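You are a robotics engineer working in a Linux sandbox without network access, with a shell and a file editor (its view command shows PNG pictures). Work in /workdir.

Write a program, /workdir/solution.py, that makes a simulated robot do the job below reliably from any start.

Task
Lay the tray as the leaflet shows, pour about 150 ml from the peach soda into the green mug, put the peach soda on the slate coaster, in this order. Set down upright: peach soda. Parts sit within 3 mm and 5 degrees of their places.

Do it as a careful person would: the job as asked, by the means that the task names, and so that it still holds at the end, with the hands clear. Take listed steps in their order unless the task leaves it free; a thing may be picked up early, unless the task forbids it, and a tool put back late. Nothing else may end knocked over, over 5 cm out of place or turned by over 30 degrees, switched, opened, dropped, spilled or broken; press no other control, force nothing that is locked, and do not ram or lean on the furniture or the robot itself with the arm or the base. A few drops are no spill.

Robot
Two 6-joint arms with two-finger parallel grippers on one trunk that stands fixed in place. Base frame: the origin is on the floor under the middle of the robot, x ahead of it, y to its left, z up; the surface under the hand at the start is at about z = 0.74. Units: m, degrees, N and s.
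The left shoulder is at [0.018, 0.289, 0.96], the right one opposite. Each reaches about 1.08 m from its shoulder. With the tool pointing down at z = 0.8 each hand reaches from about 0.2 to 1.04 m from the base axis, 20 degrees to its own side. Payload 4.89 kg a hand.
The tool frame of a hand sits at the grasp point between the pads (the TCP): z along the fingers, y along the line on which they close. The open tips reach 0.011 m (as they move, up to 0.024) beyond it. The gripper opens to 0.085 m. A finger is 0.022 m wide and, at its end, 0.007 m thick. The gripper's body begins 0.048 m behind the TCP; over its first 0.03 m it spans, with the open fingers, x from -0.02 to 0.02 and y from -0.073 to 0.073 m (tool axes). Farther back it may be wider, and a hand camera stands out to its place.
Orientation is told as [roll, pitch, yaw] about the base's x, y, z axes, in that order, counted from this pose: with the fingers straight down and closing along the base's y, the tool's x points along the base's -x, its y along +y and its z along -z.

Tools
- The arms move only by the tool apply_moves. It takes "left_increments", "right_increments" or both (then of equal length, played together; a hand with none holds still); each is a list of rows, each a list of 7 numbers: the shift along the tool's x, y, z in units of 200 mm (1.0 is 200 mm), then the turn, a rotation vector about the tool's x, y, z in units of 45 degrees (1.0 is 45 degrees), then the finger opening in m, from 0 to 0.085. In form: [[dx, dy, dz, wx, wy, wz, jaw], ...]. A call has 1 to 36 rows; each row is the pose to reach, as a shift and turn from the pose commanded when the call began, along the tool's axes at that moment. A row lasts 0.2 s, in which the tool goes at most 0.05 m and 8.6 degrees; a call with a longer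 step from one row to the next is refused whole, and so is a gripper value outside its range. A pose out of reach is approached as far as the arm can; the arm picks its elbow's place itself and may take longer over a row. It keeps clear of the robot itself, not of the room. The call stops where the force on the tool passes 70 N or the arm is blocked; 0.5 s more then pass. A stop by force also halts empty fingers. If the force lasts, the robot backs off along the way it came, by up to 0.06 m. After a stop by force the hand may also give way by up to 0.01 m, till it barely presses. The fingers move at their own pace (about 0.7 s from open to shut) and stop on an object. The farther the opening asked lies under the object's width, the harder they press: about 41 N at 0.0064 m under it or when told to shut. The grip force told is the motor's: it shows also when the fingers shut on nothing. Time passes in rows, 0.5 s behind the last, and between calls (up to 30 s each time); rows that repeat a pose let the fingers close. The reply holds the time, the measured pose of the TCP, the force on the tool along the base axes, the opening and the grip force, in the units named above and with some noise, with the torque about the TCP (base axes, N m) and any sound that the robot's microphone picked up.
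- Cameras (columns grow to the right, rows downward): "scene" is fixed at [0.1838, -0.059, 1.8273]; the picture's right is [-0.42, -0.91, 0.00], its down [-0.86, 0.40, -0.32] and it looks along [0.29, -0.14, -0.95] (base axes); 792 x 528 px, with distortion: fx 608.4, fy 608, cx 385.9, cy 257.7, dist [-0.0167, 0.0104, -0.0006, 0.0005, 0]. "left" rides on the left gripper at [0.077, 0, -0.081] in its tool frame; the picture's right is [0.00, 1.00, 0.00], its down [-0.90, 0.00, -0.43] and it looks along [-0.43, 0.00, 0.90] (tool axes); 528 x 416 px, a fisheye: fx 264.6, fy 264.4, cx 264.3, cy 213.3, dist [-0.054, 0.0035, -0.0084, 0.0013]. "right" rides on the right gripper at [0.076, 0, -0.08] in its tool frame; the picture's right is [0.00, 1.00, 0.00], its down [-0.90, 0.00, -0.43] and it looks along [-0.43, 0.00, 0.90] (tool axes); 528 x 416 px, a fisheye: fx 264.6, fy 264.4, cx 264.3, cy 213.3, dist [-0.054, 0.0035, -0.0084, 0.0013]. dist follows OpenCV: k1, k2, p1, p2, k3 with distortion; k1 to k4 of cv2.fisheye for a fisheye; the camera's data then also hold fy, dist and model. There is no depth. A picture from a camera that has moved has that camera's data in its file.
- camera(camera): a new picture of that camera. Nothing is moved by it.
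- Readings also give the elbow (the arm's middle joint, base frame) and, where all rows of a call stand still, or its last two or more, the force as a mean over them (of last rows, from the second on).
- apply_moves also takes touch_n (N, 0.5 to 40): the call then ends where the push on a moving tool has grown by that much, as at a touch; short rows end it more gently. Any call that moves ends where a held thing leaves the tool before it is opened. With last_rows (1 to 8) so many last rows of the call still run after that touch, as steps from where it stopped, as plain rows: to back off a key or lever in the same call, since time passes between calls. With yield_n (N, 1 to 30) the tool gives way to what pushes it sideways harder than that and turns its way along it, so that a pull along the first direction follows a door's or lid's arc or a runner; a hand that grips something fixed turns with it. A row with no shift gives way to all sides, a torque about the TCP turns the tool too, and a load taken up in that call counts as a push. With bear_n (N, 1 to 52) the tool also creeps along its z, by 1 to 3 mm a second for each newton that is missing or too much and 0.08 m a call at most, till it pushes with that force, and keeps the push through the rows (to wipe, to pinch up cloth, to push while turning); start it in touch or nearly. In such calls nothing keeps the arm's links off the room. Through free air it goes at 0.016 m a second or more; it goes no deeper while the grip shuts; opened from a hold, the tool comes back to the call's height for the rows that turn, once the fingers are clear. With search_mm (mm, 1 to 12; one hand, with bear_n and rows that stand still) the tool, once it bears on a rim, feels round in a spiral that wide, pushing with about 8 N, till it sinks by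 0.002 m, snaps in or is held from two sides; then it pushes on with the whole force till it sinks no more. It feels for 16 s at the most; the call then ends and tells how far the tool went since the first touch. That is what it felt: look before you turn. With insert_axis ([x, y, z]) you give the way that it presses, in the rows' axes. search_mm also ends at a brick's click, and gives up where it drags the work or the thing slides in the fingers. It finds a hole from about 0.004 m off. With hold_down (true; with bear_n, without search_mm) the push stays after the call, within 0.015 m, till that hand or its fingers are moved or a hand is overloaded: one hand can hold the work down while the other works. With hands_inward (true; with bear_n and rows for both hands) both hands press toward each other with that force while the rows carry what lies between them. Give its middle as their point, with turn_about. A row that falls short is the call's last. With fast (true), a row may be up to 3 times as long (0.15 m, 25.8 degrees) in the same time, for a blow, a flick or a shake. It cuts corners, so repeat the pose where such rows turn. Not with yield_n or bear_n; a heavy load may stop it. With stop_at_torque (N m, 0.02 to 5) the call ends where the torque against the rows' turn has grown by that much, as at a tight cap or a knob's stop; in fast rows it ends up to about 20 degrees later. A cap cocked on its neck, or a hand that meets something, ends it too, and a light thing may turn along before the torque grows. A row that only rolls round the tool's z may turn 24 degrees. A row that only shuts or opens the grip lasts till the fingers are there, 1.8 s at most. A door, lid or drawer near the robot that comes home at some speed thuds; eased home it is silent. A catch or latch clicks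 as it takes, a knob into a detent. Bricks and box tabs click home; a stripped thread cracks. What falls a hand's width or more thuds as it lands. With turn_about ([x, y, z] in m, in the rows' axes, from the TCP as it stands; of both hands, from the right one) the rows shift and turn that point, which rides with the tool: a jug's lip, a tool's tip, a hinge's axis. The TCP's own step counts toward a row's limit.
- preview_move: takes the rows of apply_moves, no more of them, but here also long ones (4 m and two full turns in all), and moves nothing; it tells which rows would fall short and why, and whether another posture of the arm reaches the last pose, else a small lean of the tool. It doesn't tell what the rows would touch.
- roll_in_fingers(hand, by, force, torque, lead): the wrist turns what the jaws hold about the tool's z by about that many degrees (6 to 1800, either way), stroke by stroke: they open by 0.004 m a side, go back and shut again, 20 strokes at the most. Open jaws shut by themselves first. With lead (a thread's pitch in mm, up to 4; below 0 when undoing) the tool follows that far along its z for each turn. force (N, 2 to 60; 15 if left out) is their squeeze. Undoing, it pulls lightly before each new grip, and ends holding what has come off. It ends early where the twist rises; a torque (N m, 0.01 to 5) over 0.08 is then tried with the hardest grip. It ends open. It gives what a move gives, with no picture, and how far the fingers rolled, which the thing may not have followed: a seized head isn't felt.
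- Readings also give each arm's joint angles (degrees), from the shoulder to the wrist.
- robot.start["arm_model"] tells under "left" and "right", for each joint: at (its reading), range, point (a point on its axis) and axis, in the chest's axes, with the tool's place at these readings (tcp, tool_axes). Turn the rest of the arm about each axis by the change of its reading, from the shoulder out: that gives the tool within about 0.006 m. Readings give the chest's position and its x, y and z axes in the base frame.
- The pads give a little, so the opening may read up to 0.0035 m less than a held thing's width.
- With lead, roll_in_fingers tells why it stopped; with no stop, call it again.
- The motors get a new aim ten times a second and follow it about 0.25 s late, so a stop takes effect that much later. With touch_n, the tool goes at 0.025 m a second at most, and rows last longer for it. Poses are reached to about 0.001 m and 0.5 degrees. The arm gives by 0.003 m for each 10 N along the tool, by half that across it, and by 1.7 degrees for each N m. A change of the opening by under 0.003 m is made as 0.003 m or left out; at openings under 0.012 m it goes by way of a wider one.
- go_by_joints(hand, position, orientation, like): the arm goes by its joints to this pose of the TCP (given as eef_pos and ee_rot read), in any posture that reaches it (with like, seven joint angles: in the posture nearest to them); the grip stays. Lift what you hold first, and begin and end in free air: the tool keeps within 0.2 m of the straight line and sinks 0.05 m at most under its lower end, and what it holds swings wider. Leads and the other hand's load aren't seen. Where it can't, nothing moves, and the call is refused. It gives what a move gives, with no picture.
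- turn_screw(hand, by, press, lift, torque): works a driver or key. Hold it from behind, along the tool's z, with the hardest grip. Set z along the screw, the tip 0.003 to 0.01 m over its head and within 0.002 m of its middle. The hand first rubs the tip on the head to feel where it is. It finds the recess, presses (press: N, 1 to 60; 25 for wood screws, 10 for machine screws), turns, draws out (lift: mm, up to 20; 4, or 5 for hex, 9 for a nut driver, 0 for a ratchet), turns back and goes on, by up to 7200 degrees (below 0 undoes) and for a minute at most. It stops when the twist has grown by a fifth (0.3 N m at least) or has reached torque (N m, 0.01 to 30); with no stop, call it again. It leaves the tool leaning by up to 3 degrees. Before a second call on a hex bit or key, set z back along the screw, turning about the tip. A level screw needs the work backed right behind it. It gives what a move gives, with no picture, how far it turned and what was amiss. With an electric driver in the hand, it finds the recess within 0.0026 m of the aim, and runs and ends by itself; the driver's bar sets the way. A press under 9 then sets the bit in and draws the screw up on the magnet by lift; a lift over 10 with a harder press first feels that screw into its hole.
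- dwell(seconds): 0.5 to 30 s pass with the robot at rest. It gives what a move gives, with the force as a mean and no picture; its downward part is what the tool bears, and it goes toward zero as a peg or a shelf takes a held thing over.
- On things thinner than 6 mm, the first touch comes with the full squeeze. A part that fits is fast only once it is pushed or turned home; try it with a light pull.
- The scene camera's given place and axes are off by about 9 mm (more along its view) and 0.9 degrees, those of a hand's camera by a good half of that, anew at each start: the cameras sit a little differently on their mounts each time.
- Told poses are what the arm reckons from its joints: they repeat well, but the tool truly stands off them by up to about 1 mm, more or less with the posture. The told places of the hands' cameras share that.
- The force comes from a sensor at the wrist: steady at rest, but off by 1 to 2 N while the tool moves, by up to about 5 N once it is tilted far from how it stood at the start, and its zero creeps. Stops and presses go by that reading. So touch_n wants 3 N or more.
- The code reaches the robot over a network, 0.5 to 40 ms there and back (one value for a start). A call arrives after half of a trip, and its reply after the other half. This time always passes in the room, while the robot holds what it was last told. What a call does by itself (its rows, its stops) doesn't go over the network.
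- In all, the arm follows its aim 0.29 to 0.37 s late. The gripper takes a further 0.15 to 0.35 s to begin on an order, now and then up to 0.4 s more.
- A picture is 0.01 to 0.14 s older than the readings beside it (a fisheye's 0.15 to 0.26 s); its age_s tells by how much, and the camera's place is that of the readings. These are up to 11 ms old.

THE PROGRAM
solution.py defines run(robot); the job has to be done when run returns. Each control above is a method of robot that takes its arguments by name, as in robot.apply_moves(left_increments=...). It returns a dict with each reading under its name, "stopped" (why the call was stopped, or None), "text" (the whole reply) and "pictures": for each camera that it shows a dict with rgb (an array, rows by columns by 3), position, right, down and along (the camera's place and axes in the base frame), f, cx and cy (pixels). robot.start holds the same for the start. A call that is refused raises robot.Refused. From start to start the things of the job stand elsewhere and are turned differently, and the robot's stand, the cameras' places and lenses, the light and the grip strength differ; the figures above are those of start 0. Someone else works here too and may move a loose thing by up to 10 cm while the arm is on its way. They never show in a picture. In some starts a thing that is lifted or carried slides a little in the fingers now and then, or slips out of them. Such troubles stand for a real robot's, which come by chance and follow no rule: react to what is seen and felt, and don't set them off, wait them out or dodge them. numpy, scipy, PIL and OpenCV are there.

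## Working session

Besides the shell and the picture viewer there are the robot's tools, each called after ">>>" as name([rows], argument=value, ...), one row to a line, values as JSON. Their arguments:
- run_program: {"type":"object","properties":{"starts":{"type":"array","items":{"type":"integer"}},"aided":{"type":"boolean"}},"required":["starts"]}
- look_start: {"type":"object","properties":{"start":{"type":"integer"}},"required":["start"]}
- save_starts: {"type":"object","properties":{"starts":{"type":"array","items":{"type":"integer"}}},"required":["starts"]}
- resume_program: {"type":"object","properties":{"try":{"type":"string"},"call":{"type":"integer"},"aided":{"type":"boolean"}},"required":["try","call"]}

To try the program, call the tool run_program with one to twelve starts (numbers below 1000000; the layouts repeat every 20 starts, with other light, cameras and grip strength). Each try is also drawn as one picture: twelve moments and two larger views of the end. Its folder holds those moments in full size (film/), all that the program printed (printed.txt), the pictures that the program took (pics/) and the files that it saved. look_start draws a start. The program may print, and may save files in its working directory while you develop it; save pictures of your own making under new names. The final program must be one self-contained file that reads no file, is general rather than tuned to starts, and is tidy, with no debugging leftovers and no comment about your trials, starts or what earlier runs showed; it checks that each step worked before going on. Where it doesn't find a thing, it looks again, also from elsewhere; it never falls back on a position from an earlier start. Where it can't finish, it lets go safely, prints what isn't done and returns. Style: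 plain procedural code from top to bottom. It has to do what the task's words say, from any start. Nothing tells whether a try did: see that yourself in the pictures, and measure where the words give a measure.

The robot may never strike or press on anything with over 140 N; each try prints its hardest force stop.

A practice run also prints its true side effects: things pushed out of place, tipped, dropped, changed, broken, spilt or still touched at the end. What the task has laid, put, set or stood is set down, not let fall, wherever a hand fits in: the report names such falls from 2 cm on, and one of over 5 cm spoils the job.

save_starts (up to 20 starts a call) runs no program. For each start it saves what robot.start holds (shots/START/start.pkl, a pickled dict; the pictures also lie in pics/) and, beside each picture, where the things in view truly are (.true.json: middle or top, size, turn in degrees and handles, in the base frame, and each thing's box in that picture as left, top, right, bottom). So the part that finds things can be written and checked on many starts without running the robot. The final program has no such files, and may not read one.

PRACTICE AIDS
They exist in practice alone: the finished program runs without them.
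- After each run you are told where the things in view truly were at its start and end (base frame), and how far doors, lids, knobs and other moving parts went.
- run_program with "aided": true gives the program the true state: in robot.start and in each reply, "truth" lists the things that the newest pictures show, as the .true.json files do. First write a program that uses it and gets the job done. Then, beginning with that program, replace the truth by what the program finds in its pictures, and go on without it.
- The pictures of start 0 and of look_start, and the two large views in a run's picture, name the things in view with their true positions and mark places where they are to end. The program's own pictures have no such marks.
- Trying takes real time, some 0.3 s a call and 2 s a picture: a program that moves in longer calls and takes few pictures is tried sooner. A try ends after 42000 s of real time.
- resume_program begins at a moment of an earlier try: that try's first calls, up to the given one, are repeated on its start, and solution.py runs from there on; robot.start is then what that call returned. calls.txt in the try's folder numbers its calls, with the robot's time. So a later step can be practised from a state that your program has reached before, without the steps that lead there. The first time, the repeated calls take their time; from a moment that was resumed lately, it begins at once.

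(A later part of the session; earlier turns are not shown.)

```bash
cd /workdir/dev; ls -la; wc -l p*.py
```

```text
total 13920
drwxr-xr-x 2 agent agent    4096 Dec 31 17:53 .
drwxr-xr-x 8 agent agent    4096 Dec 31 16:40 ..
-rw-r--r-- 1 agent agent  426704 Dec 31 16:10 a.png
-rw-r--r-- 1 agent agent  884009 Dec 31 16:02 b.png
-rwxr-xr-x 1 agent agent     224 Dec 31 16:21 build.sh
-rw-r--r-- 1 agent agent 1514653 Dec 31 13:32 c.png
-rw-r--r-- 1 agent agent    3853 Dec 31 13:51 cal.pkl
-rw-r--r-- 1 agent agent     402 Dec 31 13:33 cal0.pkl
-rw-r--r-- 1 agent agent    3919 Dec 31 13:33 cal0.py
-rw-r--r-- 1 agent agent      90 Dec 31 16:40 dry.py
-rw-r--r-- 1 agent agent     330 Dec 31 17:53 ed.py
-rw-r--r-- 1 agent agent    2000 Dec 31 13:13 geo.py
-rw-r--r-- 1 agent agent    4972 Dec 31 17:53 hooks.py
-rw-r--r-- 1 agent agent    2490 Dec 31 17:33 lib.py
-rw-r--r-- 1 agent agent 2225421 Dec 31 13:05 m0.png
-rw-r--r-- 1 agent agent 2194730 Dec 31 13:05 m1.png
-rw-r--r-- 1 agent agent 2297949 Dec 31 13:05 m2.png
-rw-r--r-- 1 agent agent 2236742 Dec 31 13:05 m3.png
-rw-r--r-- 1 agent agent 2202758 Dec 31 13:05 m4.png
-rw-r--r-- 1 agent agent    2779 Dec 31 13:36 meas0.py
-rw-r--r-- 1 agent agent     632 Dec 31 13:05 mont.py
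-rw-r--r-- 1 agent agent     802 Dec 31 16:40 o0
-rw-r--r-- 1 agent agent     771 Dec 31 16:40 o1
-rw-r--r-- 1 agent agent    6490 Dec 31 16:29 p1_base.py
-rw-r--r-- 1 agent agent    3409 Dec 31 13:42 p2_cam.py
-rw-r--r-- 1 agent agent    6603 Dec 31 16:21 p3_edges.py
-rw-r--r-- 1 agent agent   12953 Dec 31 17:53 p4_find.py
-rw-r--r-- 1 agent agent    8489 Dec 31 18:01 p5_arm.py
-rw-r--r-- 1 agent agent    5806 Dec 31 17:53 p6_look.py
-rw-r--r-- 1 agent agent   14223 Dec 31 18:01 p7_lay.py
-rw-r--r-- 1 agent agent    5219 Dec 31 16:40 p8_pour.py
-rw-r--r-- 1 agent agent     731 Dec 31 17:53 p9_run.py
-rw-r--r-- 1 agent agent     561 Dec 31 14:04 pm.py
-rw-r--r-- 1 agent agent     633 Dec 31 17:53 slipdata.py
-rw-r--r-- 1 agent agent    2070 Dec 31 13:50 t_cal.py
-rw-r--r-- 1 agent agent    1060 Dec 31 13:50 t_cal2.py
-rw-r--r-- 1 agent agent    1722 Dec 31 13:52 t_find.py
-rw-r--r-- 1 agent agent    1622 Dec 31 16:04 t_hand.py
-rw-r--r-- 1 agent agent    1490 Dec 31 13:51 t_leaf.py
-rw-r--r-- 1 agent agent     525 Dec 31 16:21 t_lev.py
-rw-r--r-- 1 agent agent    1455 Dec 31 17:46 t_load.py
-rw-r--r-- 1 agent agent    1622 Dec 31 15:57 t_mug.py
-rw-r--r-- 1 agent agent    1599 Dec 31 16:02 t_out.py
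-rw-r--r-- 1 agent agent    2834 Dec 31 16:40 t_plan.py
-rw-r--r-- 1 agent agent    1403 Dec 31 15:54 t_pour.py
-rw-r--r-- 1 agent agent    1395 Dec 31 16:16 t_tune.py
-rw-r--r-- 1 agent agent     689 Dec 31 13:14 x1.py
-rw-r--r-- 1 agent agent    2249 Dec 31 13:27 x2.py
-rw-r--r-- 1 agent agent    1403 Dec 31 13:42 x3.py
-rw-r--r-- 1 agent agent    3480 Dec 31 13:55 x4.py
-rw-r--r-- 1 agent agent    2308 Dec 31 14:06 x5.py
-rw-r--r-- 1 agent agent    2483 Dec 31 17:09 x6.py
-rw-r--r-- 1 agent agent    2557 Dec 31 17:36 x7.py
-rw-r--r-- 1 agent agent     887 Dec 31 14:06 xdev.py
-rw-r--r-- 1 agent agent    1948 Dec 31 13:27 xlib.py
  176 p1_base.py
   67 p2_cam.py
  135 p3_edges.py
  254 p4_find.py
  163 p5_arm.py
  134 p6_look.py
  301 p7_lay.py
  109 p8_pour.py
   17 p9_run.py
   11 pm.py
 1367 total
```

```bash
cd /workdir/dev; cat p1_base.py p2_cam.py p3_edges.py
```

```text
"""Lay the drinks tray, pour 150 ml of peach soda into the mug and put the bottle on the coaster.

The leaflet asks for: a cork saucer in each recess; the mug on the left saucer with its handle to the
left and the olive pot on the right one; the lime slice on the far side of the mug's rim; the lid on
the pot; straw, stirrer and olive pick in the left, middle and right socket.

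A pose of a hand is six numbers: x, y, z of the TCP, then yaw (about the vertical), lean (fingertips
swung forward about the closing line) and tip (about the level line along the yaw), in degrees.
"""
from collections import namedtuple

import cv2
import numpy as np
from scipy.optimize import least_squares
from scipy.spatial.distance import cdist
from scipy.spatial.transform import Rotation

HANDS, SIDE, OTHER = ("left", "right"), {"left": 1.0, "right": -1.0}, {"left": "right", "right": "left"}
ARM_BASE, UPPER_ARM, FOREARM = np.array([0.06, 0.42, 0.96]), 0.425, 0.392
WRIST_ASIDE, WRIST_LINK, HAND_LENGTH = 0.1333, 0.0997, 0.242
X, Y, UP = np.eye(3)
FINGERS_DOWN = np.diag([-1.0, 1.0, -1.0])
WIDE = 0.085
TABLE = 0.74

# Sizes of the things in m. Heights count from a thing's foot; places on the tray are in its own axes.
TRAY_HALF, TRAY_WALL, TRAY_FLOOR = (0.09, 0.16), 0.024, 0.014
RECESSES, RECESS_FLOOR = {"left saucer": (-0.017, 0.072), "right saucer": (-0.017, -0.072)}, 0.009
SOCKETS = {"straw": (0.061, 0.13), "stirrer": (0.061, 0.0), "pick": (0.061, -0.13)}
SOCKET_TOP, SOCKET_FLOOR, SOCKET_RADIUS = 0.041, 0.015, 0.0077

state = {}


# ---------------------------------------------------------------- geometry

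def turn(axis, degrees):
    """Rotation matrix (or matrices) about an axis."""
    return Rotation.from_rotvec(np.multiply.outer(np.radians(degrees), axis)).as_matrix()


def heading(degrees):
    angle = np.radians(degrees)
    return np.stack([np.cos(angle), np.sin(angle), 0 * angle], -1)


def bearing(vector):
    return np.degrees(np.arctan2(vector[..., 1], vector[..., 0]))


def wrap(degrees, period=360.0):
    return (degrees + period / 2) % period - period / 2


def norm(vector):
    return np.linalg.norm(vector, axis=-1)


def unit(vector):
    return vector / (norm(vector)[..., None] + 1e-12)


def pose_at(point, yaw=0.0, lean=0.0, tip=0.0):
    return np.array([*point, yaw, lean, tip], float)


def shifted(pose, shift):
    return pose + np.r_[shift, 0.0, 0.0, 0.0]


def tool_axes(pose):
    return turn(UP, pose[..., 3]) @ turn(X, pose[..., 5]) @ turn(Y, -pose[..., 4]) @ FINGERS_DOWN


def fingertip(opening):
    """How far the fingertips reach beyond the TCP at an opening."""
    return float(np.interp(opening, [0.0, 0.02, 0.04, 0.06, 0.075, 0.085],
                           [0.024, 0.024, 0.0225, 0.019, 0.0148, 0.011]))


def pose_of(point, axes):
    yaw, tip, pitch = Rotation.from_matrix(axes @ FINGERS_DOWN).as_euler("ZXY", degrees=True)
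    return pose_at(point, yaw, -pitch, tip)


def combined(outer, inner):
    """A place is a point and axes. This is the place that inner, given in outer's axes, has in the room."""
    return outer[0] + outer[1] @ inner[0], outer[1] @ inner[1]


def relative(outer, place):
    return (place[0] - outer[0]) @ outer[1], outer[1].T @ place[1]


def tilt_of(place):
    return np.degrees(np.arccos(np.clip(place[1][2, 2], -1, 1)))


def arm_base(hand):
    return ARM_BASE * [1, SIDE[hand], 1]


def arm_heading(hand, wrist):
    """The direction in which the arm points when its wrist is at a place."""
    out = (wrist - arm_base(hand))[..., :2]
    return bearing(out) + SIDE[hand] * np.degrees(np.arcsin(np.minimum(WRIST_ASIDE / norm(out), 1)))


# ---------------------------------------------------------------- moving

def reading(hand, name):
    return np.array(state["reply"][f"{hand}_{name}"], float)


def measured(hand):
    angles = reading(hand, "ee_rot")
    return reading(hand, "eef_pos"), Rotation.from_euler("xyz", angles, degrees=True).as_matrix() @ FINGERS_DOWN


def current_pose(hand):
    point, axes = measured(hand)
    pose, facing = pose_of(point, axes), arm_heading(hand, point - HAND_LENGTH * axes[:, 2])
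    pose[3] = facing + wrap(pose[3] - facing)
    return pose


def sample_path(corners, step, swing, eased=False):
    """Poses along straight legs, no farther apart than step (m) and swing (degrees)."""
    poses = []
    for a, b in zip(corners[:-1], corners[1:]):
        rows = max(norm(b[:3] - a[:3]) / step, norm(b[3:] - a[3:]) / swing)
        if rows < 1e-6:
            continue
        count = int(np.ceil(rows * np.pi / 2 + 1 if eased else rows))
        part = np.arange(1, count + 1) / count
        poses.extend(a + np.outer((1 - np.cos(np.pi * part)) / 2 if eased else part, b - a))
    return np.array(poses or [corners[-1]])


def move(hand, corners, step=0.04, swing=7.5, rest=0, eased=False, **options):
    """Go through the poses in straight legs. Returns why the move was stopped, or None."""
    poses = sample_path([current_pose(hand), *corners], step, swing, eased)
    goals = list(zip(poses[:, :3], tool_axes(poses)))
    goals += goals[-1:] * rest
    while goals:
        start, rows, last = measured(hand), [], np.zeros(6)
        while goals and len(rows) < 36:
            point, axes = relative(start, goals[0])
            aim = np.r_[point, Rotation.from_matrix(axes).as_rotvec(degrees=True)]
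            if rows and norm(aim[3:]) > 150:
                break
            excess = max(norm(aim[:3] - last[:3]) / 0.049, norm(aim[3:] - last[3:]) / 8.5, 1.0)
            last = last + (aim - last) / excess
            rows.append([*map(float, last[:3] / 0.2), *map(float, last[3:] / 45), state["jaw"][hand]])
            if excess == 1.0 or len(rows) == 36:
                goals.pop(0)
        state["reply"] = state["robot"].apply_moves(**{f"{hand}_increments": rows}, **options)
        if state["reply"]["stopped"]:
            return state["reply"]["stopped"]
    return None


def go(hand, corners, **options):
    """A move that has to arrive."""
    stopped = move(hand, corners, **options)
    if stopped or norm(measured(hand)[0] - corners[-1][:3]) > 0.008:
        raise RuntimeError(f"the {hand} hand did not get where it was sent ({stopped or 'out of reach'})")


def set_jaw(hand, opening):
    state["jaw"][hand] = float(np.clip(opening, 0.0, WIDE))
    rows = [[0.0] * 6 + [state["jaw"][hand]]] * 2
    state["reply"] = state["robot"].apply_moves(**{f"{hand}_increments": rows})
    return float(reading(hand, "opening"))


# ---------------------------------------------------------------- cameras

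def make_view(hand, picture):
    """A hand camera's picture, white-balanced on the table, with the data to map it into the room."""
    u, _, vt = np.linalg.svd(np.array([picture["right"], picture["down"], picture["along"]], float).T)
    image = cv2.GaussianBlur(np.asarray(picture["rgb"], np.float32), (0, 0), 0.7)
    pixels = image[20:300:2, 60:-60:2].reshape(-1, 3)
    light = pixels.mean(1)
    plain = (light > 0.6 * np.percentile(light, 90)) & (np.ptp(pixels, axis=1) < 0.4 * light)
    white = np.median(pixels[plain], 0) if plain.sum() > 300 else np.full(3, np.percentile(light, 90), np.float32)
    return {"hand": hand, "image": image / white, "told": (np.array(picture["position"], float), u @ vt),
            "focal": np.array([picture["f"], picture["fy"]]), "centre": np.array([picture["cx"], picture["cy"]]),
            "dist": np.array(picture["dist"], float), "tool": measured(hand),
            "opening": float(reading(hand, "opening")), "masks": {}}


def take_view(hand):
    reply = state["robot"].camera(camera=hand)
    return make_view(hand, reply["pictures"][hand])


def camera_pose(view, mount=None):
    """Place and axes of the camera, corrected by how it sits on its mount."""
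    mount = state["mount"][view["hand"]] if mount is None else mount
    place, axes = view["told"]
    return place + axes @ mount[:3], axes @ Rotation.from_rotvec(mount[3:]).as_matrix()


def lens(view, angle):
    k, square = view["dist"], angle * angle
    return 1 + square * (k[0] + square * (k[1] + square * (k[2] + square * k[3])))


def project(view, points, mount=None):
    eye, axes = camera_pose(view, mount)
    local = (points - eye) @ axes
    angle = np.minimum(np.arctan2(norm(local[..., :2]), local[..., 2]), 1.5)
    return view["centre"] + view["focal"] * unit(local[..., :2]) * (angle * lens(view, angle))[..., None]


def sample(image, pixels, how=cv2.INTER_LINEAR):
    """Values of an image at a two-dimensional array of pixel places."""
    return cv2.remap(image, pixels.astype(np.float32), None, how)


def open_mask(view):
    """1 where the picture shows the room, 0 on the gripper and outside the lens's circle."""
    if "open" not in view["masks"]:
        mask = np.zeros(view["image"].shape[:2], np.uint8)
        cv2.circle(mask, tuple(int(v) for v in view["centre"]), int(view["focal"][0]), 1, -1)
        half, (point, axes) = view["opening"] / 2, view["tool"]
        tip = fingertip(view["opening"])
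        finger = [(0.011, half, tip), (0.011, half + 0.008, tip), (0.011, half, tip - 0.04),
                  (0.011, half + 0.02, tip - 0.04)]
        linkage = [(0.02, half + 0.002, tip - 0.037), (0.015, half + 0.032, tip - 0.045),
                   (0.02, 0.0, -0.085), (0.02, 0.07, -0.085)]
        palm = [(0.02, 0.0, -0.05), (0.02, 0.03, -0.05), (0.038, 0.0, -0.075), (0.038, 0.04, -0.075)]
        for part in (finger, linkage, palm):
            for side in (-1, 1):
                corners = np.array([(sign * x, side * y, z) for x, y, z in part for sign in (-1, 1)])
                hull = cv2.convexHull(project(view, point + corners @ axes.T).astype(np.int32))
                cv2.fillConvexPoly(mask, hull, 0)
        mask[[0, -1]] = 0
        view["masks"]["open"] = cv2.erode(mask, np.ones((9, 9), np.uint8)).astype(np.float32)
    return view["masks"]["open"]


# ---------------------------------------------------------------- fitting outlines to edges
# An outline is an array of edge points in a thing's own axes. Each point holds its place, its tangent,
# its outward direction and a mix of red, green and blue that is higher inside the edge than outside
# (ANY stands for any change of colour).

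WARM, LIGHT, ANY = np.array([1.0, 0.0, -1.0]), np.full(3, 1 / 3), np.zeros(3)
RED, GREEN, PEEL = np.array([1.0, -1.2, 0.0]), np.array([-0.8, 1.3, -0.5]), np.array([-0.7, 1.0, -0.5])


def edge_points(place, tangent, outward, mix):
    return np.stack(np.broadcast_arrays(place, tangent, outward, mix), 1)


def circle_edge(centre, radius, mix, count=48):
    outward = heading(np.arange(count) * 360 / count)
    return edge_points(centre + radius * outward, np.cross(UP, outward), outward, mix)


def rim_edge(eye, radius, height, mix, count=48):
    """The top edge of a flat cylinder, where it stands out against what lies below."""
    edge = circle_edge(height * UP, radius, mix, count)
    return edge[edge[:, 2] @ eye < radius]


def box_edge(eye, half, height, mix):
    """The top edges of a flat box, where they stand out against what lies below."""
    sides = []
    for outward, away, length in ((X, *half), (-X, *half), (Y, *half[::-1]), (-Y, *half[::-1])):
        if eye @ outward < away:
            tangent = np.cross(UP, outward)
            along = np.outer(np.linspace(0.005 - length, length - 0.005, int(length * 200)), tangent)
            sides.append(edge_points(outward * away + along + height * UP, tangent, outward, mix))
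    return np.concatenate(sides)


def shaft_edge(eye, radius, low, high, mix, count=12):
    """The two flanks of an upright cylinder."""
    spread = np.degrees(np.arccos(min(radius / norm(eye[:2]), 1.0)))
    levels = np.outer(np.linspace(low, high, count), UP)
    return np.concatenate([edge_points(levels + radius * outward, UP, outward, mix)
                           for outward in heading(bearing(eye) + np.array([-spread, spread]))])


def tray_outline(eye):
    rings = [circle_edge(np.r_[spot, SOCKET_TOP], SOCKET_RADIUS, -WARM, 16) for spot in SOCKETS.values()]
    return np.concatenate([box_edge(eye, np.subtract(TRAY_HALF, 0.0002), TRAY_WALL, WARM), *rings])


def match_edges(view, outline, place, reach, mount=None):
    """Search across an outline for the picture's edges, up to reach pixels away.

    Returns the outline's points that met an edge, those edges' pixels and normals, and how many
    points were in view.
    """
    point, axes = place
    edge = outline((camera_pose(view, mount)[0] - point) @ axes)
    spots, tangents, outwards = point + edge[:, 0] @ axes.T, edge[:, 1] @ axes.T, edge[:, 2] @ axes.T
    pixels = project(view, spots, mount)
    normals = unit(project(view, spots + 1e-4 * tangents, mount) - pixels)[:, ::-1] * [1, -1]
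    normals *= np.sign(((project(view, spots + 1e-4 * outwards, mount) - pixels) * normals).sum(1))[:, None]
    steps = np.arange(-reach - 1.5, reach + 1.6, 0.5)
    colours = sample(view["image"], pixels[:, None] + steps[:, None] * normals[:, None], cv2.INTER_CUBIC)
    change, mix = colours[:, :-4] - colours[:, 4:], edge[:, None, 3]
    drop = np.where(norm(mix) > 0, (change * mix).sum(2), 0.7 * norm(change))
    before, here, after, steps = drop[:, :-2], drop[:, 1:-1], drop[:, 2:], steps[3:-3]
    peaks = np.where((here >= before) & (here > after), here, 0.0)
    best = np.arange(len(edge)), np.argmax(peaks * (1 - 0.5 * (steps / reach) ** 2), 1)
    curve = np.minimum(before[best] - 2 * here[best] + after[best], -1e-6)
    offsets = steps[best[1]] + 0.25 * (before[best] - after[best]) / curve
    in_view = sample(open_mask(view), pixels[None])[0] > 0.9
    met = in_view & (peaks[best] > 0.045)
    return edge[met, 0], (pixels + offsets[:, None] * normals)[met], normals[met], int(in_view.sum())


def edge_errors(view, match, place, mount=None):
    points, pixels, normals, _ = match
    return ((project(view, place[0] + points @ place[1].T, mount) - pixels) * normals).sum(1)


def nudged(place, change, pivot=None):
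    """A place (point, axes) after a shift and a small turn about pivot."""
    pivot = place[0] if pivot is None else pivot
    spin = Rotation.from_rotvec(change[3:]).as_matrix()
    return pivot + spin @ (place[0] - pivot) + change[:3], spin @ place[1]


ON_TABLE = np.diag([0.02, 0.02, 0.0, 0.0, 0.0, 0.3])


def fit_outline(outline, place, views, freedom=ON_TABLE, reaches=(8, 4, 2.5), pivot=None):
    """Move a thing's place till its outline lies on the edges in the views.

    The columns of freedom are the likely changes of place (shift, turn). Returns the place and the
    share of the outline in view that lies on an edge.
    """
    freedom = freedom[:, norm(freedom.T) > 0]
    amounts = np.zeros(freedom.shape[1])

    def errors(trial):
        there = nudged(place, freedom @ trial, pivot)
        return np.concatenate([edge_errors(view, match, there) for view, match in zip(views, matches)])

    def misfit(trial):
        gaps = errors(trial)
        return np.r_[gaps / (1 + (4 * gaps / reach) ** 2) ** 0.35, trial]

    for reach in reaches:
        matches = [match_edges(view, outline, nudged(place, freedom @ amounts, pivot), reach) for view in views]
        amounts = least_squares(misfit, amounts, max_nfev=25).x
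    in_view = sum(match[3] for match in matches)
    return nudged(place, freedom @ amounts, pivot), np.sum(np.abs(errors(amounts)) < 0.9) / max(in_view, 12)


def calibrate(hand, views, tray):
    """Find how a hand's camera sits on its mount from views of the tray. Returns the tray and the fit."""
    values = np.r_[state["mount"][hand], 0.0, 0.0, 0.0]
    likely = np.array([0.01, 0.01, 0.02, 0.015, 0.015, 0.015, 0.03, 0.03, 0.1])

    def tray_at(trial):
        return nudged(tray, np.r_[trial[6:8], 0.0, 0.0, 0.0, trial[8]])

    def errors(trial):
        return np.concatenate([edge_errors(view, match, tray_at(trial), trial[:6])
                               for view, match in zip(views, matches)])

    for reach in (20, 10, 4, 2.5):
        matches = [match_edges(view, tray_outline, tray_at(values), reach, values[:6]) for view in views]
        values = least_squares(lambda trial: np.r_[errors(trial), 0.3 * trial / likely], values,
                               loss="cauchy", f_scale=reach / 6, x_scale=likely, max_nfev=30).x
    state["mount"][hand] = values[:6]
    for view in views:
        view["masks"].pop("open")
    return tray_at(values), np.sum(np.abs(errors(values)) < 0.9) / max(sum(match[3] for match in matches), 1)
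```

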